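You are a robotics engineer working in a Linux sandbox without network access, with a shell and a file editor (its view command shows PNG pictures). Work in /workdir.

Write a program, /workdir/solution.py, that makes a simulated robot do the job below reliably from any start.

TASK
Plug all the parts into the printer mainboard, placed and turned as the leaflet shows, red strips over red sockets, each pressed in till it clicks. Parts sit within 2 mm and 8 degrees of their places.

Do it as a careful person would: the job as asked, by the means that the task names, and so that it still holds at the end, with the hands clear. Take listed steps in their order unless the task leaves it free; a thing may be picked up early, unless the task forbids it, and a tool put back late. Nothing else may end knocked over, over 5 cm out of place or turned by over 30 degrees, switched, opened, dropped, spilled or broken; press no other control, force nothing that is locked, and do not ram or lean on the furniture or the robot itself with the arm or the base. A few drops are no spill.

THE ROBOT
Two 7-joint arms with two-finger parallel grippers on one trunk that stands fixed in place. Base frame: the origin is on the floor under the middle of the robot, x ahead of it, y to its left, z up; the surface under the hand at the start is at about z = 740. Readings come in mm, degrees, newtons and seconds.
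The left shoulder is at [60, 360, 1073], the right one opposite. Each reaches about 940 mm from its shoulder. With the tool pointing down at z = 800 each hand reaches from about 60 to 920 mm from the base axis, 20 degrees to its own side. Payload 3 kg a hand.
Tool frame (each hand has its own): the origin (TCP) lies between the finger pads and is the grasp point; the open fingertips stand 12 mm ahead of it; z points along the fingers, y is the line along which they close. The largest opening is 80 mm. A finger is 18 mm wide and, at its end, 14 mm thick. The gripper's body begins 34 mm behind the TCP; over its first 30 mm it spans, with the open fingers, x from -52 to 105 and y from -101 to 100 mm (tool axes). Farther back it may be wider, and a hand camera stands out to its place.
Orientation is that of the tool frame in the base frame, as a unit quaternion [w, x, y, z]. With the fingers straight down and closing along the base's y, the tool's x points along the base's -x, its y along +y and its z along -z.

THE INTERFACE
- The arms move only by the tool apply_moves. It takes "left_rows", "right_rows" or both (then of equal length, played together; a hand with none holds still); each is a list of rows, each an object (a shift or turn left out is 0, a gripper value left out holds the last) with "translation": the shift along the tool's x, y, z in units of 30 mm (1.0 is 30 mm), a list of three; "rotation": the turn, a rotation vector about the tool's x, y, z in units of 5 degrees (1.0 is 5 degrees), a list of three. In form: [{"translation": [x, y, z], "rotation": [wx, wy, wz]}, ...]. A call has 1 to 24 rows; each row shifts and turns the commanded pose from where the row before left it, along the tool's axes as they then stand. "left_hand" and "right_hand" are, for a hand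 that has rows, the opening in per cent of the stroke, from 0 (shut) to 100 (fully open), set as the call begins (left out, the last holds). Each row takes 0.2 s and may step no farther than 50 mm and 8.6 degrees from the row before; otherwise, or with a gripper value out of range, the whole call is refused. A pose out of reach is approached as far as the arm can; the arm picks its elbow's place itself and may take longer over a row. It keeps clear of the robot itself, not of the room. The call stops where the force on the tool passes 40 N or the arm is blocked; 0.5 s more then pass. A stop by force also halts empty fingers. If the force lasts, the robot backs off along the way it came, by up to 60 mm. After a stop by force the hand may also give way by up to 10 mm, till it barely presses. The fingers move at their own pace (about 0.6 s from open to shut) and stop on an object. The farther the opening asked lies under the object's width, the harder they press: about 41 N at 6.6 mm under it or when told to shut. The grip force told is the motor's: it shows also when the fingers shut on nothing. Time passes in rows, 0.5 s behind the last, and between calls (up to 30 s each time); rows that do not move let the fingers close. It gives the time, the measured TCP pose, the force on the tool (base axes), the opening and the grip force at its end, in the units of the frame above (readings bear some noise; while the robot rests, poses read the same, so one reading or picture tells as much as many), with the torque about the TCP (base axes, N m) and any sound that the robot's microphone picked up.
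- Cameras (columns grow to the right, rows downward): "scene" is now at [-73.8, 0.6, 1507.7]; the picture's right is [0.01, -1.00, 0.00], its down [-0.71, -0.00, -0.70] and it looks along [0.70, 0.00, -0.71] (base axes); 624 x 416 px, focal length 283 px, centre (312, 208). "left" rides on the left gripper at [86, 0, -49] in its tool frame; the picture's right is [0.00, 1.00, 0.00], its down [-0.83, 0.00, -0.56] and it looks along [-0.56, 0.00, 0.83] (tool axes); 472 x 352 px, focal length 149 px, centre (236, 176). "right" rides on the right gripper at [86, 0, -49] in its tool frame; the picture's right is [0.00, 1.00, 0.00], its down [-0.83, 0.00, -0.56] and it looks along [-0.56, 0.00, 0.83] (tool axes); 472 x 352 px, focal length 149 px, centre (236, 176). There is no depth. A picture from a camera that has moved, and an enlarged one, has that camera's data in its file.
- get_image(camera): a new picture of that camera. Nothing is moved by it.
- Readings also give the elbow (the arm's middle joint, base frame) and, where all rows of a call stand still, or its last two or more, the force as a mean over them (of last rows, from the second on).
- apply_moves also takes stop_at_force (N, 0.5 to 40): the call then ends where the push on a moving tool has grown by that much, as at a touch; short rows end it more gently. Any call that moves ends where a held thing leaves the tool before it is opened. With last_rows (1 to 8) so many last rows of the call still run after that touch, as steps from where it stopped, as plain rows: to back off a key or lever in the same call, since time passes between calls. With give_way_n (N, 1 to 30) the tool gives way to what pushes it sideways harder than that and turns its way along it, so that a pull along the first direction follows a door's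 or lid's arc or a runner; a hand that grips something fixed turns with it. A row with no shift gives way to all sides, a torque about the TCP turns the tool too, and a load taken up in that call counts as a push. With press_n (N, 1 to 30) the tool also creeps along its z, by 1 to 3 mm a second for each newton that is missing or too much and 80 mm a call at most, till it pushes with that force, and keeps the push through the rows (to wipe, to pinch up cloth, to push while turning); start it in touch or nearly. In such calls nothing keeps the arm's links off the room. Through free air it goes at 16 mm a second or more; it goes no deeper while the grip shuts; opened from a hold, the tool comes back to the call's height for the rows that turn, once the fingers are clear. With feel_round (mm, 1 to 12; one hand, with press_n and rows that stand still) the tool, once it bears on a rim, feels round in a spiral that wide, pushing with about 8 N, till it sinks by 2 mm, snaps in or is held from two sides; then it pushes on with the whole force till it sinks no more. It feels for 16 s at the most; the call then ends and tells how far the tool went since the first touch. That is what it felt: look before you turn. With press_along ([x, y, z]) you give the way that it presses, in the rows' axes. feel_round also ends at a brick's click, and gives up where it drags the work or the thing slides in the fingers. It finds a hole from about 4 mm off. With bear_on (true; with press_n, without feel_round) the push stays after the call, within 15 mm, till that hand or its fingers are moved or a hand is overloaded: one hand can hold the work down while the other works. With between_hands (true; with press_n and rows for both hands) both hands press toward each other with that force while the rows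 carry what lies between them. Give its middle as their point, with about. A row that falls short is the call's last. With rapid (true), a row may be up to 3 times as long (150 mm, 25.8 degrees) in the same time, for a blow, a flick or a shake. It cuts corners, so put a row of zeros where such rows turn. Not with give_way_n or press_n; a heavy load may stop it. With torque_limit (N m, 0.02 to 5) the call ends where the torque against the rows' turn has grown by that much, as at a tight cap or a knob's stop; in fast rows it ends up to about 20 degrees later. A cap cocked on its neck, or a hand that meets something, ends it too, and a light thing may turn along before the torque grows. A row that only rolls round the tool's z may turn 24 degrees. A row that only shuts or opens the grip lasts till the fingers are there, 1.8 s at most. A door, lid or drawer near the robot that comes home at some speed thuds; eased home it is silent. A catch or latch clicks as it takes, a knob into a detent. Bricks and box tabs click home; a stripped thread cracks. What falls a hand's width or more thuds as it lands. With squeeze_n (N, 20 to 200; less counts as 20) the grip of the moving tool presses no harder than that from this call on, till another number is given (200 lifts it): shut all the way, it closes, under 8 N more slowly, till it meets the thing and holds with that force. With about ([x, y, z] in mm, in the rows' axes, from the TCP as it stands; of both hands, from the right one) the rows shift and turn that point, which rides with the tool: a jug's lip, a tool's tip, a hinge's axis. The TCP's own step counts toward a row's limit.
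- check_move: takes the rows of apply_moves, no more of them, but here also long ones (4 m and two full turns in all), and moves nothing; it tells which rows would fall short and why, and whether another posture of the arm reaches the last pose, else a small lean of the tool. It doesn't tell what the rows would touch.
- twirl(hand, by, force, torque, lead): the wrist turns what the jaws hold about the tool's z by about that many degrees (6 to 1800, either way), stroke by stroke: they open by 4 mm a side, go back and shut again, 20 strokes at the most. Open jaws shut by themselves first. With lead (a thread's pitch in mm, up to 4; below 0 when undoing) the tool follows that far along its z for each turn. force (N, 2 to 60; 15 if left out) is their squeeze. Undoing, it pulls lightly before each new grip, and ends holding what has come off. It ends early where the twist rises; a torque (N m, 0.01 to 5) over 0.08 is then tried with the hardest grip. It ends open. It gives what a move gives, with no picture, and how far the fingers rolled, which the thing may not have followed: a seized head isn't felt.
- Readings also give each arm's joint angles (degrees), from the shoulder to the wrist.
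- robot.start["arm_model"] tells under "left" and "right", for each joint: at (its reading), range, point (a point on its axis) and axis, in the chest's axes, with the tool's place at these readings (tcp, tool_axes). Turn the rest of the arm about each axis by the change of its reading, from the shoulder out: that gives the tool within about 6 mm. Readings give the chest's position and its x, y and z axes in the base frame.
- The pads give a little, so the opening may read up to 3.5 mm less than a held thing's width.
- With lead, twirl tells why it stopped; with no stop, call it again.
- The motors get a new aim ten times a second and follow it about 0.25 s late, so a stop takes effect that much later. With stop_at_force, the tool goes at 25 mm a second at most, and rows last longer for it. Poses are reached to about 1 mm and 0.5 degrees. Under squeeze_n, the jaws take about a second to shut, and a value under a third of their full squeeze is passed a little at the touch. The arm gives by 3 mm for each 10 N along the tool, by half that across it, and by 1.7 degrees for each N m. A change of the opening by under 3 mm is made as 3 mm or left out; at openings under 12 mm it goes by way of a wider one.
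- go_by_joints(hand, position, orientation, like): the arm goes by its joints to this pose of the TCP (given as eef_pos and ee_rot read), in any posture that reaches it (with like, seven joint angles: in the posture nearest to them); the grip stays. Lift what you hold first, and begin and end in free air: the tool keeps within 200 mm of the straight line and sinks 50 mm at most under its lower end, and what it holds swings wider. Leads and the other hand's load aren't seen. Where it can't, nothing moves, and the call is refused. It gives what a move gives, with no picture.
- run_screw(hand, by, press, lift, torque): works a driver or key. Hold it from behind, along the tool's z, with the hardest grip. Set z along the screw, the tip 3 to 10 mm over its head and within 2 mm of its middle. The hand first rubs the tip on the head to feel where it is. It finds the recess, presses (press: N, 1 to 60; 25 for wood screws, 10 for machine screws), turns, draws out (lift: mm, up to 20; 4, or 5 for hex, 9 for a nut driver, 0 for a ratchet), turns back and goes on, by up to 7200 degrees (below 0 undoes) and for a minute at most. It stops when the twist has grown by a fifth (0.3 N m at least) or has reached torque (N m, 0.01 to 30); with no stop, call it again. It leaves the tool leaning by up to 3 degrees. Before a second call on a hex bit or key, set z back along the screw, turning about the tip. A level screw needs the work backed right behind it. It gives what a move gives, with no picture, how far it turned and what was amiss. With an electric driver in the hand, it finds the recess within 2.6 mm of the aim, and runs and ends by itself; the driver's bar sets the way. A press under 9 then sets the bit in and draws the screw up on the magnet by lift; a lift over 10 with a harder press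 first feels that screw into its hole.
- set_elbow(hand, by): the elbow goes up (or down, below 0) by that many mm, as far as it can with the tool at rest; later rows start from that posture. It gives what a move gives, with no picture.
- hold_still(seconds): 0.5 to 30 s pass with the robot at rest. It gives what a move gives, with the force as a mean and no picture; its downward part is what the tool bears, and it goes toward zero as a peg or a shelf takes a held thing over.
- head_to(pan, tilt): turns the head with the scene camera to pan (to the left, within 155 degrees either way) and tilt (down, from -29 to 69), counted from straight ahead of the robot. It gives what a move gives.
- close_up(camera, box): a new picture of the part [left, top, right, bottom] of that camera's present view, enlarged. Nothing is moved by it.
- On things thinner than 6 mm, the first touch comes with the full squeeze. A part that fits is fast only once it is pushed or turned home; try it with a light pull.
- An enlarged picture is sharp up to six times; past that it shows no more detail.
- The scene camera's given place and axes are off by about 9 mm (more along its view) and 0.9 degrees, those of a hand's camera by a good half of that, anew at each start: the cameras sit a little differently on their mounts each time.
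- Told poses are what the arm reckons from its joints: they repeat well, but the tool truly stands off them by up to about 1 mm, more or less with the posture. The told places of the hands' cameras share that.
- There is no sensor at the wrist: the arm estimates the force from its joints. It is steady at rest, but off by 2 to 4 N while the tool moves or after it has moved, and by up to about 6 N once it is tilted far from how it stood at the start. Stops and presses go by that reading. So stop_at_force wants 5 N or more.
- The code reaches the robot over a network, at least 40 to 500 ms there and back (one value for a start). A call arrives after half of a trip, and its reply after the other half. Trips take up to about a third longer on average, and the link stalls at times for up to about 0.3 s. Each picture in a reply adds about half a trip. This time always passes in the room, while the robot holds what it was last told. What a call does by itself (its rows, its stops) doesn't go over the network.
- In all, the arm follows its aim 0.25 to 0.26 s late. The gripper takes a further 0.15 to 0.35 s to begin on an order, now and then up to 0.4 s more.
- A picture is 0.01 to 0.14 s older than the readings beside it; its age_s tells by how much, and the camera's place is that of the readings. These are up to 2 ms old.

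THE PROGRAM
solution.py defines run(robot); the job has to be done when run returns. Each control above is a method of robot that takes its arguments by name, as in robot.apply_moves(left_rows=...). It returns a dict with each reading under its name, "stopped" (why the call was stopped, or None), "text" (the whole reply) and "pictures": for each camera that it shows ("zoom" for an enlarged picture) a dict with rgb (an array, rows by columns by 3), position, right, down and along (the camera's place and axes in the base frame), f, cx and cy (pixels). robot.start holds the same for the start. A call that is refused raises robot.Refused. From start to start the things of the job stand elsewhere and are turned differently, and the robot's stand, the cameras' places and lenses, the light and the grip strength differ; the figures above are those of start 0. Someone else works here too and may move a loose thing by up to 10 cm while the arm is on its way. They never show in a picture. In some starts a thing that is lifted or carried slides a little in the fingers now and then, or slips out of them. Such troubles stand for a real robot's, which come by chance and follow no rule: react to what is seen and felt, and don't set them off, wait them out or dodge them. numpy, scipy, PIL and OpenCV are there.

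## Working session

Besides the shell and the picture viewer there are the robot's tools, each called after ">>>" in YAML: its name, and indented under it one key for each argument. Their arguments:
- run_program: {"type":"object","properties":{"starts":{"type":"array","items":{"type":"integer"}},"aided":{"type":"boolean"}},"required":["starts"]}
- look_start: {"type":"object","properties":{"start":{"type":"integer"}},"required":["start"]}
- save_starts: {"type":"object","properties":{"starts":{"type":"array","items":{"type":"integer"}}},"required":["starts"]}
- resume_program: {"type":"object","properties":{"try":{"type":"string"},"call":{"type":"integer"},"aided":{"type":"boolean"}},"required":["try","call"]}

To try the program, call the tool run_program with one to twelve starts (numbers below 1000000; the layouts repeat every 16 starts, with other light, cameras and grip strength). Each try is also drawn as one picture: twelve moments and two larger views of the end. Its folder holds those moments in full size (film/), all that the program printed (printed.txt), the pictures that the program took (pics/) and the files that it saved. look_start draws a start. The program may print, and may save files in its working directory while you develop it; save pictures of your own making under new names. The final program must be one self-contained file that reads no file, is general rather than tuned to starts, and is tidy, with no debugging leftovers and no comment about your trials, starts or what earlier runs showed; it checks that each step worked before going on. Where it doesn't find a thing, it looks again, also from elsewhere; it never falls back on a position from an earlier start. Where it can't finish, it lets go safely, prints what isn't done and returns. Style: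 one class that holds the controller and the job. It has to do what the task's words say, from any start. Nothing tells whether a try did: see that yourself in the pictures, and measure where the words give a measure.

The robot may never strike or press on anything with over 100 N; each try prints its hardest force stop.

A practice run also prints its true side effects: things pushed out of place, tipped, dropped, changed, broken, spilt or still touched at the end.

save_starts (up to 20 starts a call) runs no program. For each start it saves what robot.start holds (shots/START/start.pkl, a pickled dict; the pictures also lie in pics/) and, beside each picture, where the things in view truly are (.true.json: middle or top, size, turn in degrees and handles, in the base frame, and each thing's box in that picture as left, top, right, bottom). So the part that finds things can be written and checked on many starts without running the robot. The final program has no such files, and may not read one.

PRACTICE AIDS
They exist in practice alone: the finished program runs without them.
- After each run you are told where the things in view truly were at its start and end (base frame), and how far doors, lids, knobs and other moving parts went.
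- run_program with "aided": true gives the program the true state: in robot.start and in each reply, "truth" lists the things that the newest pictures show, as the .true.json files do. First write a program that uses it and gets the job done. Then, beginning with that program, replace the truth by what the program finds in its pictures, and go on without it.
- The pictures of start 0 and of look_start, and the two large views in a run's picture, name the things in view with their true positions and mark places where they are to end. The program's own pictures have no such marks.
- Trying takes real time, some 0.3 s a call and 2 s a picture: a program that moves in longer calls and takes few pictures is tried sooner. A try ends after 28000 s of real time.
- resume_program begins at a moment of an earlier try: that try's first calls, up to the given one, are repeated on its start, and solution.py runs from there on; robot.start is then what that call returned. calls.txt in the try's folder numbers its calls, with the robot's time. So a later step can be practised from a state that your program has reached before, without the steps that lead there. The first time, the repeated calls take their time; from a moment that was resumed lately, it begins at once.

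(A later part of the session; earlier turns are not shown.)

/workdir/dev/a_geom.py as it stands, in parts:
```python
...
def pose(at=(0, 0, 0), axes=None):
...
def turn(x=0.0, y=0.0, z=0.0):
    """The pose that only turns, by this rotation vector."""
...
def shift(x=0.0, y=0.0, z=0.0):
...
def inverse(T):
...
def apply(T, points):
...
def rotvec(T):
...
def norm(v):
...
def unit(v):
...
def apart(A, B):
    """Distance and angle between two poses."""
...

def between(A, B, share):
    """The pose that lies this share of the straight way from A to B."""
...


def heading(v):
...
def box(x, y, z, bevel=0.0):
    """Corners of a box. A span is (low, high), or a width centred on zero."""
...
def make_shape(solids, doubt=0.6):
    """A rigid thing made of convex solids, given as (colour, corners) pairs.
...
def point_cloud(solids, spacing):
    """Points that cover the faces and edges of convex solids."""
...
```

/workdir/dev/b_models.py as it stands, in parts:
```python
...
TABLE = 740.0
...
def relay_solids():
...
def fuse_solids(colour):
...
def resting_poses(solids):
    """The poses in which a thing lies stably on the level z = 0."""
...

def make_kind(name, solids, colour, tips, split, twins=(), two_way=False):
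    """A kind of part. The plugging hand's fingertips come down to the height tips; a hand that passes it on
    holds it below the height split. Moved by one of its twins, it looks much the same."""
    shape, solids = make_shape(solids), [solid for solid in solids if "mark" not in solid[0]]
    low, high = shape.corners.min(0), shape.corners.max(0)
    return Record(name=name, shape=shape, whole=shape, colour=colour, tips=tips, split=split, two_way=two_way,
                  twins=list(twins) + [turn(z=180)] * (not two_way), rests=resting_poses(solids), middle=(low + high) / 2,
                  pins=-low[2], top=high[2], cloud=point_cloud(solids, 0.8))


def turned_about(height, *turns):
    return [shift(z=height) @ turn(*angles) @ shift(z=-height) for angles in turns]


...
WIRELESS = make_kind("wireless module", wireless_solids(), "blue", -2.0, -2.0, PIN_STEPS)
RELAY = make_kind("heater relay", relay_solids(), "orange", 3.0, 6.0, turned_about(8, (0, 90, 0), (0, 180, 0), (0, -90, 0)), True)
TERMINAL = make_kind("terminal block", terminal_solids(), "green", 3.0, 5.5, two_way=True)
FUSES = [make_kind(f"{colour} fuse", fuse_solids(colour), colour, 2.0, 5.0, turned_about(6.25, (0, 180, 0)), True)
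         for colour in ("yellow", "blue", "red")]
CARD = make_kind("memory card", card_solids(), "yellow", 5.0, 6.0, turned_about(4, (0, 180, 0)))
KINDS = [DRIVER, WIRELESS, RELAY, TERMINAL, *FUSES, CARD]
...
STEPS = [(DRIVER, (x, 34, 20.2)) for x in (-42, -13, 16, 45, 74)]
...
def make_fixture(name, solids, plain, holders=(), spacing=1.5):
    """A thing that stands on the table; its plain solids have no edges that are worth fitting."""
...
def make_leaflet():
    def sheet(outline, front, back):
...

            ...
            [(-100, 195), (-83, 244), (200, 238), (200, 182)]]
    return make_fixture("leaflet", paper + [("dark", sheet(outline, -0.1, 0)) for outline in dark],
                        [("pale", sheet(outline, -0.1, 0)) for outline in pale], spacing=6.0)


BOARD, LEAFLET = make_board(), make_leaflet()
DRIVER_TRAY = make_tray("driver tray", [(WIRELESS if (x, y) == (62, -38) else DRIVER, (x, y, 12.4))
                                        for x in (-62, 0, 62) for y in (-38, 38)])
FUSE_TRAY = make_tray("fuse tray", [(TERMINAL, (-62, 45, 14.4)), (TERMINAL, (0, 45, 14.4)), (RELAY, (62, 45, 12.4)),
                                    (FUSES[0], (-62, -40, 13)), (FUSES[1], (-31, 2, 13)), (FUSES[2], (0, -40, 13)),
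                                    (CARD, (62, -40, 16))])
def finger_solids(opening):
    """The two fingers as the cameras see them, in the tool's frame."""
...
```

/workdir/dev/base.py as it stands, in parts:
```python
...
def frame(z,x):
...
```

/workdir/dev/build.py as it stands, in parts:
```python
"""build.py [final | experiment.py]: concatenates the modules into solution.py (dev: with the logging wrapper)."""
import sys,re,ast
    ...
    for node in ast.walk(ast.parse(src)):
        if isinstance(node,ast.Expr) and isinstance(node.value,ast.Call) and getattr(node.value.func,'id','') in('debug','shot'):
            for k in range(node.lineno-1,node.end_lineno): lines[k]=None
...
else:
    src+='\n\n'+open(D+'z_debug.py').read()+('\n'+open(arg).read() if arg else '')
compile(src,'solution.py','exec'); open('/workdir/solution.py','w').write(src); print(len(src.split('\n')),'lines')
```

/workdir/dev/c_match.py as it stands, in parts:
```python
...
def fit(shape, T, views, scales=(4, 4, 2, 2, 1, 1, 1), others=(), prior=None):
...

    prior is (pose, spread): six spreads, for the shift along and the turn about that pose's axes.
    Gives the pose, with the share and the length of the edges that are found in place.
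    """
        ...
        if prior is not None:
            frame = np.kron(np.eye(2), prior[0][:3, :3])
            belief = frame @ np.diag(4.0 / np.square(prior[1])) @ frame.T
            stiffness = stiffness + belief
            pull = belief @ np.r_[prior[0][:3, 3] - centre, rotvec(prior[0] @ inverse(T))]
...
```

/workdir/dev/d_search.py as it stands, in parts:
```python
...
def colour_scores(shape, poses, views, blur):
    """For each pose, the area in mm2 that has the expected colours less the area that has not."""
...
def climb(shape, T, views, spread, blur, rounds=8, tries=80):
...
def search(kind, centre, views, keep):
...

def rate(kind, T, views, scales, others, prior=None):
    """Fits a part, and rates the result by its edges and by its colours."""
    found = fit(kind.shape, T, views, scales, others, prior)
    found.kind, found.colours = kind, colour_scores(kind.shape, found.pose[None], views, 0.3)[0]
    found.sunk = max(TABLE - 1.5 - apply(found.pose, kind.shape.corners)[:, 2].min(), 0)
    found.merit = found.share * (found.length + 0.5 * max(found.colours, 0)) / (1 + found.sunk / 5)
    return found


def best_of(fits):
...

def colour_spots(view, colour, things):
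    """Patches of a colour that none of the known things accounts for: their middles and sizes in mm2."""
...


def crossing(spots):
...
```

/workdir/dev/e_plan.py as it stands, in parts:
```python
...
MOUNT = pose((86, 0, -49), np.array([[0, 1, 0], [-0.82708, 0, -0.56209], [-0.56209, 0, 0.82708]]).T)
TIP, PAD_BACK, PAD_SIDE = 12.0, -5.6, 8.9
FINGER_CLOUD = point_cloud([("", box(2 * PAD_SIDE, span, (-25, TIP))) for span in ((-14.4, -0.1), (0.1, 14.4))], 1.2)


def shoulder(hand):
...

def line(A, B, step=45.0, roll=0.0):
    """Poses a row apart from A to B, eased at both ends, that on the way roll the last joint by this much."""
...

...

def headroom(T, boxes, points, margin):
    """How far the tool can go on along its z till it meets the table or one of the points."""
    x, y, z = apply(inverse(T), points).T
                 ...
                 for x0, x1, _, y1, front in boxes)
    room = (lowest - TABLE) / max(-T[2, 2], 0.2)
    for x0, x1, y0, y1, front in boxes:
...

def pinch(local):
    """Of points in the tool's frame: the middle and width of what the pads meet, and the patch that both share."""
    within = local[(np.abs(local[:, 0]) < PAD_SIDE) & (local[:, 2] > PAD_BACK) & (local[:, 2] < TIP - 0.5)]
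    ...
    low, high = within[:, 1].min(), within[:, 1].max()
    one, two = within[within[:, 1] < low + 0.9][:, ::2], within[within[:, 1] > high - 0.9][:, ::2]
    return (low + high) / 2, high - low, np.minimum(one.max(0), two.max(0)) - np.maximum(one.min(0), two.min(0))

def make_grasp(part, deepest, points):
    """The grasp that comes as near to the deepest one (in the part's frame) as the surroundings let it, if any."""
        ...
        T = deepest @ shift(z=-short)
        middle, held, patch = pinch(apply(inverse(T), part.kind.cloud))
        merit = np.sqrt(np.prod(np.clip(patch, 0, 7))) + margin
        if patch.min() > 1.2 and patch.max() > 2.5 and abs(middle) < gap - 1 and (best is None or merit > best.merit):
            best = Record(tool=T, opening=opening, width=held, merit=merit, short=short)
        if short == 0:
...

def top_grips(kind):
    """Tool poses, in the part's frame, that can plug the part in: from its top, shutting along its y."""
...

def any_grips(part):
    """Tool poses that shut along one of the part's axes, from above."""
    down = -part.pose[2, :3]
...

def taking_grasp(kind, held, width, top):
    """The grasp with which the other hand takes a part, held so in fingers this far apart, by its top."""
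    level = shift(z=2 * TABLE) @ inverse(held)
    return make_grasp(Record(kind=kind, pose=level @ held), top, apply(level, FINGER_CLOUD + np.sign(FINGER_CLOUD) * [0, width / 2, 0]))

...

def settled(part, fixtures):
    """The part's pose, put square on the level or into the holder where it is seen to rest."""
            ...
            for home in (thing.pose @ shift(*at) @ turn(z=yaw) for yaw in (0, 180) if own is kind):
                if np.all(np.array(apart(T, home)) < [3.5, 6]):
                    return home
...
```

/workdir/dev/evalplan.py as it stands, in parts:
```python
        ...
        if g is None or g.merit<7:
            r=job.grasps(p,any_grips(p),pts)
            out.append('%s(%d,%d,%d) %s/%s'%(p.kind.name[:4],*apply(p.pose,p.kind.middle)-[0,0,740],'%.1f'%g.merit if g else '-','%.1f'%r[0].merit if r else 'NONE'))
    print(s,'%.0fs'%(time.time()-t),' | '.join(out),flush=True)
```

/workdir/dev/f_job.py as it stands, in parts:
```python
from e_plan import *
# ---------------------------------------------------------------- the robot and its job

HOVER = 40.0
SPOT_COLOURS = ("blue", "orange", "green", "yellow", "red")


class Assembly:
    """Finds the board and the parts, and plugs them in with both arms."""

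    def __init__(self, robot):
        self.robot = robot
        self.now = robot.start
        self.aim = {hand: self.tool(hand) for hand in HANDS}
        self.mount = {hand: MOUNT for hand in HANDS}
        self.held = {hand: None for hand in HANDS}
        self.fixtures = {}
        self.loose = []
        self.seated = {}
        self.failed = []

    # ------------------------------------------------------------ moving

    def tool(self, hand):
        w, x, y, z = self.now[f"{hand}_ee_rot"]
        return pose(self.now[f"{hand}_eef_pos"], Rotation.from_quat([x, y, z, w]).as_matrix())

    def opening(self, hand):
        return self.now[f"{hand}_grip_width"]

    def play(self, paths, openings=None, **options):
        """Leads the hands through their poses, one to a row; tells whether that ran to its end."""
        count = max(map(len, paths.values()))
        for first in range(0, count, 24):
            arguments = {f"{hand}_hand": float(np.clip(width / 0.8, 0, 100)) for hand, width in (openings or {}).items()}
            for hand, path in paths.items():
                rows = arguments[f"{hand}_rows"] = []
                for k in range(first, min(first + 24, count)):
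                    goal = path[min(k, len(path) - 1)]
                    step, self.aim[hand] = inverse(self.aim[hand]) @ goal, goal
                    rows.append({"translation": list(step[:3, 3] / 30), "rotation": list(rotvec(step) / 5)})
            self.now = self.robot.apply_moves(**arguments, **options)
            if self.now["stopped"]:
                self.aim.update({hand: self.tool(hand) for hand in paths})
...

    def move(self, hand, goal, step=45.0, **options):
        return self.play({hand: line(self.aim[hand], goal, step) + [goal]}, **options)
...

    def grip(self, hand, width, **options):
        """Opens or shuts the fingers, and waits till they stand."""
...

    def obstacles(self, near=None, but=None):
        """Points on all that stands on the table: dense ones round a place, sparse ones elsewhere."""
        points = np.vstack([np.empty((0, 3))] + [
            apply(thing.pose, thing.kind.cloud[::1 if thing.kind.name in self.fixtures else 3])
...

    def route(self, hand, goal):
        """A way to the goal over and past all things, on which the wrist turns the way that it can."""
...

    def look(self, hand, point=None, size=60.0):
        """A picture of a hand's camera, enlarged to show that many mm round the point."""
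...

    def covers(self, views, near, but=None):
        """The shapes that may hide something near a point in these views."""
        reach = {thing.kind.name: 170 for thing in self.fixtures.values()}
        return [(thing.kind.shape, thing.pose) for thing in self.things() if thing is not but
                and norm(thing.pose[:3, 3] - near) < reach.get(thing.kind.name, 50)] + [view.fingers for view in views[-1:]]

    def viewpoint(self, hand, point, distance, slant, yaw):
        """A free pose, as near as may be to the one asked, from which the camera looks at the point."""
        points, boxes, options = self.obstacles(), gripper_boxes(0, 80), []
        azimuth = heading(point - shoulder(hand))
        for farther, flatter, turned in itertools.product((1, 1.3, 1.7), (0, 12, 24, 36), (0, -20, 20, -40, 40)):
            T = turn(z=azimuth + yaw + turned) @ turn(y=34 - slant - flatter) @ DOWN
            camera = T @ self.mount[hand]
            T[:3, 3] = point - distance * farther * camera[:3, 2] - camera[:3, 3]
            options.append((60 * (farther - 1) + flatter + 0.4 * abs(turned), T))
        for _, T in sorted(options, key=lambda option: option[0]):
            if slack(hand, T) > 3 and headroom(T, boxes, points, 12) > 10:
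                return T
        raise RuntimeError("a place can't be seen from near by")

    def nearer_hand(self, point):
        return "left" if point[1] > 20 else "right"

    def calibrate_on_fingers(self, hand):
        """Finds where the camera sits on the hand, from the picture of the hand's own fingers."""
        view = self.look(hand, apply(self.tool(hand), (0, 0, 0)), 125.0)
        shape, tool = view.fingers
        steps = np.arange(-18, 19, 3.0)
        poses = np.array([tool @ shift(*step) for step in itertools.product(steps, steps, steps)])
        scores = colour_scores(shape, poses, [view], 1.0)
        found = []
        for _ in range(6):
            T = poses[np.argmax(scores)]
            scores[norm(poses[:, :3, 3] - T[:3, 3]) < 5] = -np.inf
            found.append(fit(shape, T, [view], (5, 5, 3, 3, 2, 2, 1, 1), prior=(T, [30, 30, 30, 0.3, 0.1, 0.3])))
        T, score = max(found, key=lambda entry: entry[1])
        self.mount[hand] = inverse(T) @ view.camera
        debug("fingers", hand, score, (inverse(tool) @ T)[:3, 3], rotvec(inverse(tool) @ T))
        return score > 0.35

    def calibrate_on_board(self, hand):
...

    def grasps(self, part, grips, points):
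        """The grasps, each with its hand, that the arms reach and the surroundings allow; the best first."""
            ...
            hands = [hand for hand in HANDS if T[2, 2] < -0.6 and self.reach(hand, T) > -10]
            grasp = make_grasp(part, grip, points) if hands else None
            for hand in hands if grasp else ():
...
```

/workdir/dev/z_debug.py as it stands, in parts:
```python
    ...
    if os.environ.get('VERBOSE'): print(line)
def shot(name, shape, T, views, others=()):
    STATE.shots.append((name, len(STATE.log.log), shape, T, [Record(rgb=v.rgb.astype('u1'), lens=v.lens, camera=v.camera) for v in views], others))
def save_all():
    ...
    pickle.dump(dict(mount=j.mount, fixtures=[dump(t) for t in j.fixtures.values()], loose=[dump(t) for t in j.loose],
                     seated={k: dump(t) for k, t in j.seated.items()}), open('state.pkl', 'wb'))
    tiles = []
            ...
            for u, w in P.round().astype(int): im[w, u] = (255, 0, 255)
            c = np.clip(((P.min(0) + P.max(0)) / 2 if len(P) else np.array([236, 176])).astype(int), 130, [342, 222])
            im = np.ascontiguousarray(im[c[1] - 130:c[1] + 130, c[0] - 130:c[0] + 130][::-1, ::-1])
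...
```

```bash
cd /workdir/dev && python3 - <<'E'
import re
s=open('b_models.py').read()
old=s[s.index("    return make_fixture(\"leaflet\""):s.index("BOARD, LEAFLET =")]
new='''    stand = [("grey", box(420, (0, 193), (0, 3)))]
    leaflet = make_fixture("leaflet", paper + [("dark", sheet(outline, -0.1, 0)) for outline in dark],
                           [("pale", sheet(outline, -0.1, 0)) for outline in pale], spacing=6.0)
    leaflet.cloud = point_cloud(stand + [("", sheet(itertools.product((-215, 215), (0, 303)), -5, 13))], 6.0)
    return leaflet


'''
s=s.replace(old,new); open('b_models.py','w').write(s)

s=open('c_match.py').read()
s=s.replace('''    prior is (pose, spread): six spreads, for the shift along and the turn about that pose's axes.
''','''    prior is (pose, spread): six spreads, for the shift along and the turn about the base's axes.
''').replace('''            frame = np.kron(np.eye(2), prior[0][:3, :3])
            belief = frame @ np.diag(4.0 / np.square(prior[1])) @ frame.T
''','''            belief = np.diag(4.0 / np.square(prior[1]))
''')
open('c_match.py','w').write(s)

s=open('e_plan.py').read()
s=s.replace('''def headroom(T, boxes, points, margin):
    """How far the tool can go on along its z till it meets the table or one of the points."""''','''def headroom(T, boxes, points, margin, floor=TABLE):
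    """How far the tool can go on along its z till it meets the floor or one of the points."""''').replace("room = (lowest - TABLE) / max","room = (lowest - floor) / max")
s=s.replace('''def pinch(local):
    """Of points in the tool's frame: the middle and width of what the pads meet, and the patch that both share."""''','''def hovering(T, load=0.0):
    """The pose back along the tool's z from which a hand goes in to this one."""
    return T @ shift(z=min(headroom(T, gripper_boxes(0, 40, load), NOWHERE, 0, CEILING), -40))


def pinch(local, give=0.9):
    """Of points in the tool's frame: the middle and width of what the pads meet, and the patch that both share.

    give is how much farther the pads may come as the thing turns between them.
    """''').replace("< low + 0.9]","< low + give]").replace("> high - 0.9]","> high - give]")
s=s.replace("def make_grasp(part, deepest, points):","def make_grasp(part, deepest, points, give=0.9):").replace("pinch(apply(inverse(T), part.kind.cloud))","pinch(apply(inverse(T), part.kind.cloud), give)")
s=s.replace("best = Record(tool=T, opening=opening, width=held, merit=merit, short=short)","best = Record(tool=T, opening=opening, width=held, merit=merit, thin=patch[1] < 3)")
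s=s.replace('''TIP, PAD_BACK, PAD_SIDE = 12.0, -5.6, 8.9
''','''TIP, PAD_BACK, PAD_SIDE = 12.0, -5.6, 8.9
CEILING = TABLE + 48  # nothing but the leaflet stands higher, wherever it may have been moved to
NOWHERE = np.empty((0, 3))
''')
s=s.replace('''def any_grips(part):
    """Tool poses that shut along one of the part's axes, from above."""''','''def square_grips(part):
    """Tool poses that shut along one of the part's axes, from above."""''')
s=s.replace('''def taking_grasp(''','''def skew_grips(part):
    """Tool poses that shut along any level line, from above."""
    middle = inverse(part.pose) @ pose(apply(part.pose, part.kind.middle))
    for yaw, lean, offset in itertools.product(range(0, 360, 15), (0, -16, 16, -32, 32, -48, 48), (0, -5, 5, -10, 10)):
        yield middle @ turn(z=yaw) @ DOWN @ turn(y=lean) @ shift(offset, 0, -4)


def taking_grasp(''')
open('e_plan.py','w').write(s)
s=open('f_job.py').read()
s=s.replace("def grasps(self, part, grips, points):","def grasps(self, part, grips, points, give=0.9):").replace("make_grasp(part, grip, points) if","make_grasp(part, grip, points, give) if")
open('f_job.py','w').write(s)
s=open('evalplan.py').read()
s=s.replace("r=job.grasps(p,any_grips(p),pts)","r=job.grasps(p,square_grips(p),pts); q=job.grasps(p,skew_grips(p),pts,3.0) if not r or r[0].merit<6 else None")
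s=s.replace("'%.1f'%r[0].merit if r else 'NONE'))","('%.1f'%r[0].merit if r else '-')+('' if q is None else '/%.1f'%q[0].merit if q else '/NONE')))")
open('evalplan.py','w').write(s)
E
(python3 evalplan.py 32 33 34 35 36 37 & python3 evalplan.py 38 39 40 41 42 43; wait)
```

```text
32 1s red (649,212,6) -/8.3 | wire(676,-253,10) -/10.6
38 2s term(914,317,6) -/8.4 | yell(484,233,2) 6.2/9.1 | heat(661,164,7) 4.5/11.5 | red (466,161,2) 6.6/9.9
33 2s red (465,477,2) 4.8/9.0 | heat(758,357,7) -/11.5 | term(735,172,6) -/11.5 | yell(487,158,2) 6.1/9.1 | step(721,103,7) -/7.4 | wire(652,-364,6) -/11.3
39 2s red (687,187,9) -/-/8.0 | yell(729,141,2) -/10.1 | step(731,-10,7) -/8.1
34 1s red (824,248,2) 5.4/7.6 | term(879,226,6) -/6.4 | yell(722,109,2) -/6.9 | wire(729,-118,6) -/9.8
40 1s term(826,337,6) -/11.5 | yell(565,283,2) 7.0/9.3 | red (750,52,2) -/10.1
35 2s red (817,312,2) -/-/2.9 | yell(456,-73,2) 6.8/9.9 | step(805,-173,7) -/-/11.2
41 3s yell(533,391,2) 5.4/9.8 | term(778,252,6) -/11.5 | red (736,144,2) -/-/8.8 | wire(872,-264,6) -/-/6.6
36 1s red (488,174,2) 6.5/9.3 | yell(754,130,2) -/8.3 | heat(777,43,7) -/10.8 | step(844,-264,7) -/10.9
42 2s term(727,462,6) -/11.5 | yell(530,416,2) 5.4/9.7 | red (619,411,2) 5.5/9.5 | term(716,362,10) -/11.5 | wire(804,-41,6) -/11.3
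37 2s term(907,367,6) -/10.4 | red (922,307,2) -/-/5.4 | step(834,2,7) -/8.5 | wire(802,-280,10) -/11.3
43 2s term(563,439,6) -/11.3 | term(596,295,6) -/11.3 | yell(730,223,2) -/10.1 | heat(812,59,7) -/11.3
```

```bash
cd /workdir/dev && cp f_job.py /tmp/f_job_old.py && python3 - <<'E'
s=open('b_models.py').read()
s=s.replace('''def make_kind(name, solids, colour, tips, split, twins=(), two_way=False):
    """A kind of part. The plugging hand's fingertips come down to the height tips; a hand that passes it on
    holds it below the height split. Moved by one of its twins, it looks much the same."""''','''def make_kind(name, solids, colour, tips, split, twins=(), two_way=False, tight=False):
    """A kind of part. The plugging hand's fingertips come down to the height tips; a hand that passes it on
    holds it below the height split. Moved by one of its twins, it looks much the same. A tight one meets
    its socket's springs at the mouth, any other only near its seat."""''')
s=s.replace('''    return Record(name=name, shape=shape, whole=shape, colour=colour, tips=tips, split=split, two_way=two_way,
                  twins=list(twins) + [turn(z=180)] * (not two_way), rests=resting_poses(solids), middle=(low + high) / 2,
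                  pins=-low[2], top=high[2], cloud=point_cloud(solids, 0.8))''','''    return Record(name=name, shape=shape, whole=shape, colour=colour, tips=tips, split=split, tight=tight,
                  ways=(0, 180) if two_way else (0,), twins=list(twins) + [turn(z=180)] * (not two_way),
                  rests=resting_poses(solids), middle=(low + high) / 2, pins=-low[2], top=high[2],
                  cloud=point_cloud(solids, 0.8))''')
s=s.replace('''RELAY = make_kind("heater relay", relay_solids(), "orange", 3.0, 6.0, turned_about(8, (0, 90, 0), (0, 180, 0), (0, -90, 0)), True)''','''RELAY = make_kind("heater relay", relay_solids(), "orange", 3.0, 6.0, turned_about(8, 90, 180, 270),
                  two_way=True, tight=True)''')
s=s.replace('''FUSES = [make_kind(f"{colour} fuse", fuse_solids(colour), colour, 2.0, 5.0, turned_about(6.25, (0, 180, 0)), True)
         for colour in ("yellow", "blue", "red")]''','''FUSES = [make_kind(f"{colour} fuse", fuse_solids(colour), colour, 2.0, 5.0, turned_about(6.25, 180),
                   two_way=True, tight=True) for colour in ("yellow", "blue", "red")]''')
s=s.replace('''turned_about(4, (0, 180, 0)))''','''turned_about(4, 180), tight=True)''')
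s=s.replace('''def turned_about(height, *turns):
    return [shift(z=height) @ turn(*angles) @ shift(z=-height) for angles in turns]''','''def turned_about(height, *angles):
    return [shift(z=height) @ turn(y=angle) @ shift(z=-height) for angle in angles]''')
open('b_models.py','w').write(s)

s=open('d_search.py').read()
s=s.replace('''def rate(kind, T, views, scales, others, prior=None):
    """Fits a part, and rates the result by its edges and by its colours."""
    found = fit(kind.shape, T, views, scales, others, prior)
    found.kind, found.colours = kind, colour_scores(kind.shape, found.pose[None], views, 0.3)[0]
    found.sunk = max(TABLE - 1.5 - apply(found.pose, kind.shape.corners)[:, 2].min(), 0)
    found.merit = found.share * (found.length + 0.5 * max(found.colours, 0)) / (1 + found.sunk / 5)
    return found
''','''def rate(kind, T, views, scales, others, prior=None, floor=TABLE):
    """Fits a part, and rates the result by its edges and by its colours."""
    found = fit(kind.shape, T, views, scales, others, prior)
    found.kind, found.colours = kind, colour_scores(kind.shape, found.pose[None], views, 0.3)[0]
    sunk = max(floor - 1.5 - apply(found.pose, kind.shape.corners)[:, 2].min(), 0)
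    found.merit = found.share * (found.length + 0.5 * max(found.colours, 0)) / (1 + sunk / 5)
    return found
''')
s=s.replace('''def colour_spots(''','''def fit_held(kind, guesses, view, fingers):
    """The best fit of a part that may have slid or swung between the fingers; all is in the tool's frame."""
    def tried(T, scales):
        found = rate(kind, T, [view], scales, [(fingers, np.eye(4))], (T, [4, 0.5, 4, 1, 8, 1]), -np.inf)
        found.merit = found.share * found.length
        return found

    best = best_of(tried(T, scales) for T in guesses for scales in ((2, 2, 1, 1), (4, 3, 2, 2, 1, 1)))
    start, best.merit = best.pose, 1.05 * best.merit
    near = [(x, 0, 0) for x in (-2.5, 2.5)] + [(0, z, 0) for z in (-2.5, 2.5)] + [(0, 0, swing) for swing in (-10, 10)]
    for slides in (near, itertools.product((-5, 0, 5), (-4, 0, 4, 8), (-40, -20, 0, 20, 40))):
        rough = [tried(shift(x, 0, z) @ turn(y=swing) @ start, (4, 3, 2)) for x, z, swing in slides]
        rough.sort(key=lambda found: -found.merit)
        best = best_of([best] + [tried(found.pose, (2, 2, 1, 1)) for found in rough[:2]])
        if best.share > 0.5:
            break
    return best


def colour_spots(''')
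open('d_search.py','w').write(s)

s=open('e_plan.py').read()
s=s.replace('''def top_grips(kind):''','''def gripped(kind, T):
    """Where a part at this pose in the tool's frame gets to as the fingers shut: squared up by them, or as it was."""
    jaws = T[:3, np.argmax(np.abs(T[1, :3]))]
    middle = apply(T, kind.middle)
    square = shift(*middle) @ pose(axes=Rotation.align_vectors([[0, np.sign(jaws[1]), 0]], [jaws])[0].as_matrix())
    poses = [square @ shift(*-middle) @ T] + [T] * int(abs(jaws[1]) < np.cos(np.radians(5)))
    return [shift(y=-pinch(apply(U, kind.cloud))[0]) @ U for U in poses]


def top_grips(kind):''')
s=s.replace('''    return make_grasp(Record(kind=kind, pose=level @ held), top, apply(level, FINGER_CLOUD + np.sign(FINGER_CLOUD) * [0, width / 2, 0]))''','''    fingers = FINGER_CLOUD + np.sign(FINGER_CLOUD) * [0, width / 2, 0]
    return make_grasp(Record(kind=kind, pose=level @ held), top, apply(level, fingers))''')
open('e_plan.py','w').write(s)

old=open('f_job.py').read()
def part(a,b): return old[old.index(a):old.index(b)]
new='''from e_plan import *
# ---------------------------------------------------------------- the robot and its job

SPOT_COLOURS = ("blue", "orange", "green", "yellow", "red")
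AIM_OFFSETS = ((0, 0), (0, 0), (1.1, 0), (-1.1, 0), (0, 1), (0, -1), (2.2, 0), (-2.2, 0))
EMPTY = 0.6  # shut fingers that read less than this hold nothing
FULL_PUSH, RIM_PUSH = 35.0, 14.0


class Assembly:
    """Finds the board and the parts, and plugs them in with both arms.

    A step that goes wrong raises RuntimeError; the job then backs off, looks at the table anew and goes on.
    """

    def __init__(self, robot):
        self.robot = robot
        self.now = robot.start
        self.aim = {hand: self.tool(hand) for hand in HANDS}
        self.mount = {hand: MOUNT for hand in HANDS}
        self.held = {hand: None for hand in HANDS}
        self.calibrated = set()
        self.fixtures, self.fixtures_known = {}, False
        self.loose, self.hints = [], []
        self.seated = {}
        self.failed_grasps = []
        self.setbacks = 0
        self.clicked = False

    # ------------------------------------------------------------ what is known

    def tool(self, hand):
        w, x, y, z = self.now[f"{hand}_ee_rot"]
        return pose(self.now[f"{hand}_eef_pos"], Rotation.from_quat([x, y, z, w]).as_matrix())

    def opening(self, hand):
        return self.now[f"{hand}_grip_width"]

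    def force(self, hand):
        return np.array(self.now[f"{hand}_wrist_force"])

    def load(self, hand):
        """How far something held may stand out beyond the fingertips."""
        return 20.0 if self.held[hand] else 0.0

    def seat(self, step, way=0):
        return self.fixtures[BOARD.name].pose @ shift(*STEPS[step][1]) @ turn(z=way)

    def open_steps(self, kind):
        return [step for step, (own, _) in enumerate(STEPS) if own is kind and step not in self.seated]

    def wanted(self):
        """The kinds of part of which not all are found."""
        known = self.loose + [held for held in self.held.values() if held]
        return [kind for kind in KINDS if sum(part.kind is kind for part in known) < len(self.open_steps(kind))]

    def things(self):
        plugged = [Record(kind=STEPS[step][0], pose=self.seat(step, way)) for step, way in self.seated.items()]
        return list(self.fixtures.values()) + self.loose + plugged

    def carried(self):
        return [Record(kind=held.kind, pose=self.tool(hand) @ held.pose) for hand, held in self.held.items() if held]

'''+part("    def obstacles(","    def route(").replace("[np.empty((0, 3))]","[NOWHERE]")+'''    # ------------------------------------------------------------ moving

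    def play(self, paths, openings=None, **options):
        """Leads the hands through their poses, one to a row; tells whether that ran to its end."""
        count = max(map(len, paths.values()))
        for first in range(0, count, 24):
            arguments = {f"{hand}_hand": float(np.clip(width / 0.8, 0, 100)) for hand, width in (openings or {}).items()}
            for hand, path in paths.items():
                rows = arguments[f"{hand}_rows"] = []
                for k in range(first, min(first + 24, count)):
                    goal = path[min(k, len(path) - 1)]
                    step, self.aim[hand] = inverse(self.aim[hand]) @ goal, goal
                    rows.append({"translation": list(step[:3, 3] / 30), "rotation": list(rotvec(step) / 5)})
            self.now = self.robot.apply_moves(**arguments, **options)
            self.clicked |= any(sound in (self.now.get("heard") or "") for sound in ("snap", "click"))
            debug_reply(self.now)
            if self.now["stopped"]:
                self.aim.update({hand: self.tool(hand) for hand in paths})
                return False
        return True

'''+part("    def move(","    def grip(")+'''    def grip(self, hand, width):
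        """Opens or shuts the fingers, and waits till they stand."""
        self.play({hand: [self.aim[hand]]}, {hand: width})
        for _ in range(4):
            before = self.opening(hand)
            self.play({hand: [self.aim[hand]]})
            if abs(self.opening(hand) - before) < 0.4:
                break

    def route(self, hand, goal):
        """A way to the goal over and past all things, on which the wrist turns the way that it can."""
        start, points, boxes = self.aim[hand], self.obstacles(), gripper_boxes(0, 80, self.load(hand))
        roll = posture(hand, goal)[0] - posture(hand, start)[0]
        options = []
        for height, back in ((0, 0), (90, 0), (120, 0), (120, 50), (150, 100), (200, 170)):
            up, over = (shift(x=-back, z=max(TABLE + height - T[2, 3], 0)) @ T for T in (start, goal))
            room = min(headroom(T, boxes, points, 8, CEILING - 8) for T in [up] + line(up, over, 20.0, roll))
            options.append((room, up, over))
            if room > 5:
                break
        _, up, over = max(options, key=lambda option: option[0])
        rise, sink = (line(A, B) if apart(A, B)[0] > 0.1 else [] for A, B in ((start, up), (over, goal)))
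        return rise + line(up, over, roll=roll) + sink + [goal]

    def travel(self, opening=None, **goals):
        """Takes hands through free air to their goals; empty ones take on the opening."""
        for _ in range(3):
            openings = {hand: opening for hand in goals if opening and not self.held[hand]}
            if not self.play({hand: self.route(hand, goal) for hand, goal in goals.items()}, openings):
                raise RuntimeError(f"a move was stopped: {self.now['stopped']}")
            if any(apart(self.tool(hand), goal)[0] > 3 for hand, goal in goals.items()):
                self.play({hand: [goal] * 2 for hand, goal in goals.items()})
            goals = {hand: goal for hand, goal in goals.items() if not close(self.tool(hand), goal, 3, 2)}
            if not goals:
                return
            debug("short", [(hand, apart(self.tool(hand), goal)) for hand, goal in goals.items()], self.now["text"].split("head pan")[1][25:300])
            self.aim.update({hand: self.tool(hand) for hand in goals})
        raise RuntimeError("an arm can't reach its goal")

    def park(self, hand):
        parking = pose((540, 520 * SIDE[hand], TABLE + 170)) @ turn(z=30 * SIDE[hand]) @ DOWN
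        if apart(self.aim[hand], parking)[0] > 20:
            self.travel(**{hand: parking})

    def bring(self, hand, goal, opening=80.0):
        """Takes one hand to the goal, with the other one out of its way."""
        self.park(OTHER[hand])
        self.travel(opening, **{hand: goal})

    def approach(self, hand, goal, near=20.0):
        """The last of the way to a goal, slowly and by feel; gives how far short of it the hand met something."""
        before = goal @ shift(z=-near)
        if self.move(hand, before, 5.0, stop_at_force=8):
            self.hone(hand, before)
            aim = goal @ inverse(self.tool(hand)) @ self.aim[hand]
            last = aim @ shift(z=-4)
            if self.play({hand: line(self.aim[hand], last, 4.0) + line(last, aim, 1.3) + [aim]}, stop_at_force=7):
                return 0.0
        debug("touch", (inverse(goal) @ self.tool(hand))[:3, 3])
        return -(inverse(goal) @ self.tool(hand))[2, 3]

    def withdraw(self, hand):
        """Draws a hand back along its fingers till it is above all things."""
        clear = self.aim[hand] @ shift(z=-12)
        goal = hovering(self.aim[hand], self.load(hand))
        if not self.play({hand: line(self.aim[hand], clear, 6.0) + line(clear, goal, 20.0) + [goal]}):
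            raise RuntimeError(f"a move was stopped: {self.now['stopped']}")

    # ------------------------------------------------------------ looking

'''+part("    def look(","    def covers(")+'''    def covers(self, views, near, but=None):
        """The shapes that may hide something near a point in these views."""
        reach = {thing.kind.name: 170 for thing in self.fixtures.values()}
        return [(thing.kind.shape, thing.pose) for thing in self.things() if thing is not but
                and norm(thing.pose[:3, 3] - near) < reach.get(thing.kind.name, 50)] + [views[-1].fingers]

    def viewpoint(self, hand, point, distance, slant, yaw):
        """A free pose, as near as may be to the one asked, from which the camera looks at the point."""
        points, boxes, options = self.obstacles(), gripper_boxes(0, 80, self.load(hand)), []
        azimuth = heading(point - shoulder(hand))
        for farther, flatter, turned in itertools.product((1, 1.2, 1.45, 1.8), (0, 12, 24, 36), (0, -20, 20, -40, 40)):
            T = turn(z=azimuth + yaw + turned) @ turn(y=34 - slant - flatter) @ DOWN
            camera = T @ self.mount[hand]
            T[:3, 3] = point - distance * farther * camera[:3, 2] - camera[:3, 3]
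            options.append((60 * (farther - 1) + flatter + 0.4 * abs(turned), T))
        for _, T in sorted(options, key=lambda option: option[0]):
            if slack(hand, T) > 3 and headroom(T, boxes, points, 12, CEILING - 10) > 10:
                return T
        raise RuntimeError("a place can't be seen from near by")

    def look_from(self, hand, point, distance, slant, yaw, size):
        self.bring(hand, self.viewpoint(hand, point, distance, slant, yaw))
        return self.look(hand, point, size)

    def variation(self):
        """A number from -1 to 1 that changes with each setback, so that a second look is from elsewhere."""
        return np.sin(2.2 * self.setbacks)

    def calibrate_on_fingers(self, hand):
        """Finds where the camera sits on the hand, from the picture of the hand's own fingers."""
        view = self.look(hand, self.tool(hand)[:3, 3], 125.0)
        shape, tool = view.fingers
        steps = np.arange(-18, 19, 3.0)
        poses = np.array([tool @ shift(*step) for step in itertools.product(steps, steps, steps)])
        scores = colour_scores(shape, poses, [view], 1.0)
        fits = []
        for _ in range(6):
            T = poses[np.argmax(scores)]
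            scores[norm(poses[:, :3, 3] - T[:3, 3]) < 5] = -np.inf
            fits.append(fit(shape, T, [view], (5, 5, 3, 3, 2, 2, 1, 1), prior=(T, [30, 30, 30, 0.3, 0.1, 0.3])))
        found = max(fits, key=lambda found: found.share)
        debug("fingers", hand, found.share, (inverse(tool) @ found.pose)[:3, 3], rotvec(inverse(tool) @ found.pose))
        if found.share < 0.35:
            raise RuntimeError(f"the {hand} camera doesn't make out its fingers")
        self.mount[hand] = inverse(found.pose) @ view.camera

    def calibrate_on_board(self, hand):
        """Turns the camera's mount about the fingers till the board is seen level."""
        board = self.fixtures[BOARD.name]
        tool = self.locate(board, hand, play=5.0).tool
        level = turn(*tool[:3, :3].T @ np.degrees(np.cross(board.pose[:3, 2], [0, 0, 1])))
        self.mount[hand] = level @ self.mount[hand]
        board.pose = tool @ level @ inverse(tool) @ board.pose
        self.calibrated.add(hand)
        debug("levelled", hand, board.pose[:3, 3], rotvec(board.pose), rotvec(level))

    def refit(self, thing, views, reach=0, play=0.7):
        """Fits a fixture anew, looking for it within the reach; tells which share of its edges is found."""
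        starts = [thing.pose]
        if reach:
            yaws = heading(thing.pose[:, 0]) + np.arange(-20, 21, 10)
            T = search_standing(thing.kind, views[-1:], thing.pose[:3, 3], reach, yaws)[0]
            starts += [T @ shift(x, y) for x, y in ((0, 0), (4, 0), (-4, 0), (0, 4), (0, -4))]
        before, fits = thing.pose, []
        for thing.pose in starts:
            others = [(other.kind.shape, other.pose) for other in self.things() + self.carried()
                      if other.kind.name not in self.fixtures and norm((other.pose - thing.pose)[:2, 3]) < 120]
            scales = (4, 4, 3, 2, 2, 1, 1) if reach else (3, 2, 2, 1, 1)
            fits.append(fit_standing(thing.kind, thing.pose, views, scales, others + [views[-1].fingers], play))
        found = max(fits, key=lambda found: found.share)
        thing.pose = found.pose if found.share > 0.3 else before
        debug("refit", thing.kind.name, found.share, [round(f.share, 2) for f in fits], (inverse(before) @ found.pose)[:3, 3], rotvec(inverse(before) @ found.pose))
        return found.share

    def locate(self, thing, hand, play=0.7):
        """Fits a fixture in a picture of its own, from another side if need be; gives that picture."""
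        middle, distance, slant = ((0, 60, 100), 340, 42) if thing.kind is LEAFLET else ((0, 0, 0), 200, 24)
        for flatter, yaw, enough in ((0, 0, 0.45), (-14, 35, 0.4), (12, -35, 0.35)):
            point = apply(thing.pose, middle)
            view = self.look_from(hand, point, distance, slant + flatter, yaw + 20 * self.variation(), 1.25 * distance)
            share = self.refit(thing, [view], 120, play)
            shot(thing.kind.name, thing.kind.shape, thing.pose, [view], [view.fingers])
            if share > enough and norm(apply(thing.pose, middle) - point) < 35:
                return view
        raise RuntimeError(f"the {thing.kind.name} isn't found")

    def find_fixtures(self):
        """Finds the board, the leaflet and the trays: roughly from high up, then each from near by."""
        sideways = 30 + 60 * self.variation()
        if len(self.calibrated) < len(HANDS):
            self.travel(50.0, **{hand: pose((480, 150 * SIDE[hand] + sideways, TABLE + 290)) @ DOWN for hand in HANDS})
            for hand in set(HANDS) - self.calibrated:
                self.calibrate_on_fingers(hand)
        self.travel(80.0, **{hand: pose((540, 150 * SIDE[hand] + sideways, TABLE + 330)) @ turn(y=-12) @ DOWN
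                             for hand in HANDS})
        views = [self.look(hand, (680, 30 + 100 * SIDE[hand], TABLE), 640.0) for hand in HANDS]
        yaws = np.arange(-130, -49, 10)
        board = search_standing(BOARD, views, (650, 30), 400, yaws)[0]
        before, self.fixtures = self.fixtures, {BOARD.name: Record(kind=BOARD, pose=board)}
        for kind, offset in ((LEAFLET, (0, 190)), (FUSE_TRAY, (-240, 0)), (DRIVER_TRAY, (240, 0))):
            T = search_standing(kind, views, apply(board, (*offset, 0)), 180, yaws)[0]
            self.fixtures[kind.name] = Record(kind=kind, pose=T)
        debug("rough", [(t.pose[:2, 3].round(), round(heading(t.pose[:, 0]))) for t in self.fixtures.values()])
        for hand in HANDS[::-1]:
            if hand not in self.calibrated:
                self.calibrate_on_board(hand)
        for thing in self.fixtures.values():
            if thing.kind is not BOARD or before:
                self.locate(thing, "right" if thing.kind is DRIVER_TRAY else "left")
            old = before.get(thing.kind.name, thing)
            if not close(old.pose, thing.pose, 6, 3):
                self.loose = [part for part in self.loose if norm((part.pose - old.pose)[:2, 3]) > 130]
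        debug("fixtures", [(t.pose[:3, 3].round(1), round(heading(t.pose[:, 0]), 1)) for t in self.fixtures.values()])
        self.fixtures_known = True

    def scan(self):
        """Looks at the table from above, piece by piece; gives the patches of colour that may be parts."""
        middle, spots = self.fixtures[BOARD.name].pose[:3, 3] + np.array([40, 70, 0]) * self.variation(), []
        for hand, x, y in (("right", -130, -300), ("right", 130, -300), ("right", 110, 0), ("right", -130, 0),
                           ("left", -130, 300), ("left", 130, 300)):
            point = middle + [x, y, 0]
            yaw = 40 * self.variation() - heading(point - shoulder(hand))
            view = self.look_from(hand, point, 300, 16, yaw, 520.0 if self.setbacks % 2 else 380.0)
            spots += [spot for colour in SPOT_COLOURS for spot in colour_spots(view, colour, self.things() + self.carried())]
        return [spot for spot in spots if min(norm((spot.point - shoulder(hand))[:2]) for hand in HANDS) < 960]

    def identify(self, colour, point, views):
        """The best fit, round the point, of each missing kind of part that has this colour."""
        others, found = self.covers(views, point), []
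        for kind in self.wanted():
            if kind.colour == colour:
                guesses = search(kind, point, views, 8)
                guesses += [thing.pose @ shift(*at) @ turn(z=yaw) for thing in self.fixtures.values() for yaw in (0, 180)
                            for own, at in thing.kind.holders if own is kind and norm(apply(thing.pose, at) - point) < 22]
                found.append(recognise(kind, guesses, views, others))
        return found

    def inspect(self, colour, point):
        """Looks closely at a patch of colour from two sides, and notes which part lies there and how."""
        hand, spots, views = nearer_hand(point), [], []
        for yaw in (-35, 35) if posture(hand, self.aim[hand])[0] + 45 * SIDE[hand] > 0 else (35, -35):
            views.append(self.look_from(hand, point, 135, 34, yaw + 30 * self.variation(), 66.0))
            seen = colour_spots(views[-1], colour, self.things() + self.carried())
            if seen:
                spots.append(max(seen, key=lambda spot: spot.area / (1 + (norm(spot.point - point) / 12) ** 2)))
                point = crossing(spots)
        found = self.identify(colour, point, views) if spots else []
        debug("inspect", colour, point, [(f.kind.name, round(f.share, 2), round(f.merit)) for f in found])
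        part = max(found, key=lambda part: part.merit, default=None)
        if part and part.share > 0.42 and part.merit > 55:
            shot("inspect", part.kind.shape, part.pose, views, self.covers(views, point))
            part.pose = settled(part, self.fixtures.values())
            self.loose = [other for other in self.loose if norm(middle_of(other) - middle_of(part)) > 8] + [part]
            debug("  ->", part.kind.name, middle_of(part), np.degrees(np.arccos(part.pose[2, 2].clip(-1, 1))))

    def find_parts(self):
        """Looks for the missing parts, first where they were last."""
        while self.hints:
            self.inspect(*self.hints.pop())
        spots = self.scan() if self.wanted() else []
        while True:
            colours = [kind.colour for kind in self.wanted()]
            spots = [spot for spot in spots if spot.colour in colours and not any(
                norm(np.cross(middle_of(part) - spot.view.camera[:3, 3], spot.ray)) < 15 and part.kind.colour == spot.colour
                or norm(np.cross(middle_of(part) - spot.view.camera[:3, 3], spot.ray)) < 15 and spot.area < 70
                for part in self.loose)]
            if not spots:
                return
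            spot = min(spots, key=lambda s: norm(s.point - self.aim[nearer_hand(s.point)][:3, 3]) + 3000 * (s.area < 70)
                       + 600 * (s.colour == "red") + 1500 * (nearer_hand(s.point) == "right"))
            spots = [s for s in spots if s.colour != spot.colour or norm(s.point - spot.point) > 10]
            self.inspect(spot.colour, spot.point)

    def look_again(self, hand, part, earlier=()):
        """Fits a part anew from where the hand stands, and gives the picture; it has to be about where it was."""
        middle = middle_of(part)
        views = [*earlier, self.look(hand, middle, 50.0)]
        others = self.covers(views, middle, part) + [
            (make_shape(finger_solids(self.opening(giver))), part.pose @ inverse(held.pose))
            for giver, held in self.held.items() if held]
        guesses = [part.pose]
        if not earlier:
            guesses.append(climb(part.kind.shape, part.pose, views, [2, 2, 0.5, 0, 0, 2], 0.4)[0])
            guesses += [shift(x, y) @ part.pose for x, y in ((2, 0), (-2, 0), (0, 2), (0, -2))]
        prior = (part.pose, [3, 3, 0.3, 0.5, 0.5, 2])
        found = best_of(rate(part.kind, T, views, (3, 2, 2, 1, 1), others, prior) for T in guesses)
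        debug("again", part.kind.name, found.share, found.colours, (found.pose - part.pose)[:3, 3], rotvec(found.pose @ inverse(part.pose)))
        shot("again", part.kind.shape, found.pose, views[-1:], others)
        if found.share < 0.36 or not close(found.pose, part.pose, 7, 12):
            raise RuntimeError(f"the {part.kind.name} isn't where it was")
        part.pose = found.pose
        return views[-1]

    def look_in_hand(self, hand, guesses=None):
        """Fits the held part anew, and gives the picture. The fit is weak along the line of sight, so that is averaged."""
        held = self.held[hand]
        if self.opening(hand) < EMPTY:
            raise RuntimeError(f"the {held.kind.name} has left the {hand} hand")
        view = self.look(hand, apply(self.tool(hand) @ held.pose, held.kind.middle), 50.0)
        inside = Record(**{**vars(view), "camera": self.mount[hand]})
        found = fit_held(held.kind, guesses or [held.pose], inside, view.fingers[0])
        sight_line = unit(middle_of(held) - self.mount[hand][:3, 3])
        moved = middle_of(found) - middle_of(held)
        debug("in hand", hand, held.kind.name, found.share, self.opening(hand), moved, rotvec(found.pose @ inverse(held.pose)), "along", moved @ sight_line)
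        shot("in hand", held.kind.shape, view.tool @ found.pose, [view], [view.fingers])
        held.sure = found.share > 0.36
        if held.sure:
            slid = norm(np.cross(moved, sight_line)) > 1.3 or apart(found.pose, held.pose)[1] > 5
            held.looks = 1 if slid else held.looks + 1
            held.pose = shift(*(1 / held.looks - 1) * (moved @ sight_line) * sight_line) @ found.pose
        return view

    # ------------------------------------------------------------ planning

    def best_seat(self, hand, kind, grip):
        """Which open step a hand with this grip does best, which way round, and with how much slack."""
        spare, step, way = max((min(reach(hand, self.seat(step, way) @ grip), 20), -step, way)
                               for step in self.open_steps(kind) for way in kind.ways)
        return Record(spare=spare, step=-step, way=way)

    def can_plug(self, hand, seat):
        """Whether the part sits so in the hand that the hand has room to press it home."""
        held = self.held[hand]
        T = self.seat(seat.step, seat.way) @ inverse(held.pose)
        boxes = gripper_boxes(self.opening(hand) + 1, self.opening(hand) + 5)
        return seat.spare > 0 and T[2, 2] < -0.9 and headroom(T, boxes, self.obstacles(T[:3, 3]), 0.3) > 0.3

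    def grasps(self, part, grips, points, give=0.9):
        """The grasps, each with its hand, that the arms reach and the surroundings allow; the best first."""
        found = []
        for grip in grips:
            T = part.pose @ grip
            hands = [hand for hand in HANDS if T[2, 2] < -0.6 and reach(hand, T) > -10]
            grasp = make_grasp(part, grip, points, give) if hands else None
            for hand in hands if grasp else ():
                T = part.pose @ grasp.tool
                spare = reach(hand, T)
                failures = sum(close(T, U, 10, 20) for U in self.failed_grasps)
                merit = (grasp.merit + min(spare, 15) / 10 + 8 * (-T[2, 2] - 1) + min(SIDE[hand] * T[1, 3], 0) / 150
                         - 3 * failures)
                if spare > 0:
                    found.append(Record(**{**vars(grasp), "hand": hand, "part": part, "merit": merit}))
        return sorted(found, key=lambda grasp: -grasp.merit)

    def best_taking(self, giver, kind, held, width):
        """The best top grip for the other hand to take a part that is held so, and to plug it in; if any."""
        options = []
        for top in top_grips(kind):
            spare = self.best_seat(OTHER[giver], kind, top).spare
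            grasp = taking_grasp(kind, held, width, top) if spare > 0 else None
            if grasp and grasp.merit > 6.5:
                place, room = handover_pose(giver, held, top)
                if room > 0:
                    options.append(Record(top=top, place=place, merit=grasp.merit - 11.5 + min(spare, room, 15) / 10))
        return max(options, key=lambda option: option.merit, default=None)

    def way_to_plug(self, part, points):
        """The best grasp from which a part gets into the board, with that hand or passed to the other; if any."""
        kind, best = part.kind, None
        for grasp in self.grasps(part, top_grips(kind), points):
            spare = self.best_seat(grasp.hand, kind, grasp.tool).spare
            grasp.merit += 3 + min(spare, 15) / 10
            if spare > 0 and (best is None or grasp.merit > best.merit):
                best = grasp
        for grasp in self.grasps(part, side_grips(kind), points):
            if best and grasp.merit <= best.merit:
                break
            taking = self.best_taking(grasp.hand, kind, inverse(grasp.tool), grasp.width)
            if taking and (best is None or grasp.merit + taking.merit > best.merit):
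                best, grasp.merit = grasp, grasp.merit + taking.merit
        return best

    def best_grasp(self, part):
        """The grasp that gets a part into the board, or else one that gets it to a better place; if any."""
        points = self.obstacles(middle_of(part), part)
        direct = self.way_to_plug(part, points)
        if direct and direct.merit > 5:
            return direct
        moving = self.grasps(part, square_grips(part), points)[:1]
        if not moving or moving[0].merit < 6:
            moving += self.grasps(part, skew_grips(part), points, 3.0)[:1]
        for grasp in moving:
            grasp.merit = min(grasp.merit, 9) - 5
        return max(moving + [direct] * bool(direct), key=lambda grasp: grasp.merit, default=None)

    def best_place(self, hand):
        """The tool's pose that sets the held part down on a free spot, turned so that it is easy to go on from there."""
        held, points = self.held[hand], self.obstacles()
        boxes = gripper_boxes(self.opening(hand), self.opening(hand) + 8)
        spots = [np.array([x, y, TABLE]) for x in (400, 440, 480) for y in range(-300, 301, 50)]
        spots.sort(key=lambda spot: 0.1 * abs(spot[1] - 60 * SIDE[hand]) - min(norm((points - spot)[:, :2]).min(), 100))
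        rest = max(held.kind.rests, key=lambda rest: -(rest @ inverse(held.pose))[2, 2])
        options = []
        for spot in spots[:4]:
            near = self.obstacles(spot)
            for yaw in range(0, 360, 30):
                part = Record(kind=held.kind, pose=shift(*spot) @ turn(z=yaw) @ rest)
                T = part.pose @ inverse(held.pose)
                T = shift(z=max(0.5 - headroom(T, boxes, NOWHERE, 0), 0) * -T[2, 2]) @ T
                if reach(hand, T) > 5 and headroom(T, boxes, near, 8) > 0:
                    onward = self.way_to_plug(part, near)
                    options.append((onward.merit if onward else -5, T))
            if any(merit > 6 for merit, _ in options):
                break
        if not options:
            raise RuntimeError(f"there is no place to set the {held.kind.name} down")
        debug("place", [round(m, 1) for m, _ in options])
        return max(options, key=lambda option: option[0])[1]

    def standing_in(self, part):
        """The open step in whose socket a loose part stands the right way round, if any."""
        for step, way in itertools.product(self.open_steps(part.kind), part.kind.ways):
            T = inverse(self.seat(step, way)) @ part.pose
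            if norm(T[:2, 3]) < 2.5 and -2.5 < T[2, 3] < part.kind.pins - 0.7 and norm(rotvec(T)) < 10:
                return Record(step=step, way=way)
        return None

    # ------------------------------------------------------------ handling

    def take(self, hand, part, grasp):
        """Goes in from the hand's place over a part and shuts the fingers on it; gives it as it is then held."""
        view = self.look_again(hand, part)
        if self.approach(hand, part.pose @ grasp.tool @ shift(z=1.2 * grasp.thin)) > 3:
            raise RuntimeError(f"the fingers met something on their way to the {part.kind.name}")
        self.look_again(hand, part, [view])
        self.grip(hand, 0)
        debug("gripped", self.opening(hand), grasp.width, self.now[f"{hand}_grasp_force"], self.force(hand))
        if not EMPTY < self.opening(hand) < grasp.width + 2:
            self.grip(hand, grasp.opening)
            raise RuntimeError(f"the fingers missed the {part.kind.name}")
        guesses = gripped(part.kind, inverse(self.tool(hand)) @ part.pose)
        return Record(kind=part.kind, pose=guesses[0], guesses=guesses, looks=1, tries=0, sure=True)

    def pick(self, grasp):
        hand, part = grasp.hand, grasp.part
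        debug("PICK", part.kind.name, middle_of(part), hand, grasp.merit, grasp.opening, grasp.tool[:3, 3], grasp.tool[:3, 2], (part.pose @ grasp.tool)[:3, 2])
        self.failed_grasps.append(part.pose @ grasp.tool)
        self.bring(hand, hovering(part.pose @ grasp.tool), grasp.opening)
        self.loose = [other for other in self.loose if other is not part]
        self.hints = [(part.kind.colour, middle_of(part))]
        held = self.held[hand] = self.take(hand, part, grasp)
        self.move(hand, shift(z=6) @ self.aim[hand], 3.0)
        self.withdraw(hand)
        self.look_in_hand(hand, held.guesses)
        self.failed_grasps.pop()
        self.hints = []

    def put_down(self, hand):
        held, place = self.held[hand], self.best_place(hand)
        debug("PUT DOWN", held.kind.name, place[:3, 3], place[:3, 2])
        self.bring(hand, hovering(place, self.load(hand)))
        if self.approach(hand, place) > 12:
            raise RuntimeError(f"something is in the way of setting the {held.kind.name} down")
        self.hints = [(held.kind.colour, apply(self.tool(hand) @ held.pose, held.kind.middle))]
        self.held[hand] = None
        self.grip(hand, max(self.opening(hand) + 8, 12))
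        self.withdraw(hand)

    def pass_on(self, giver, taking):
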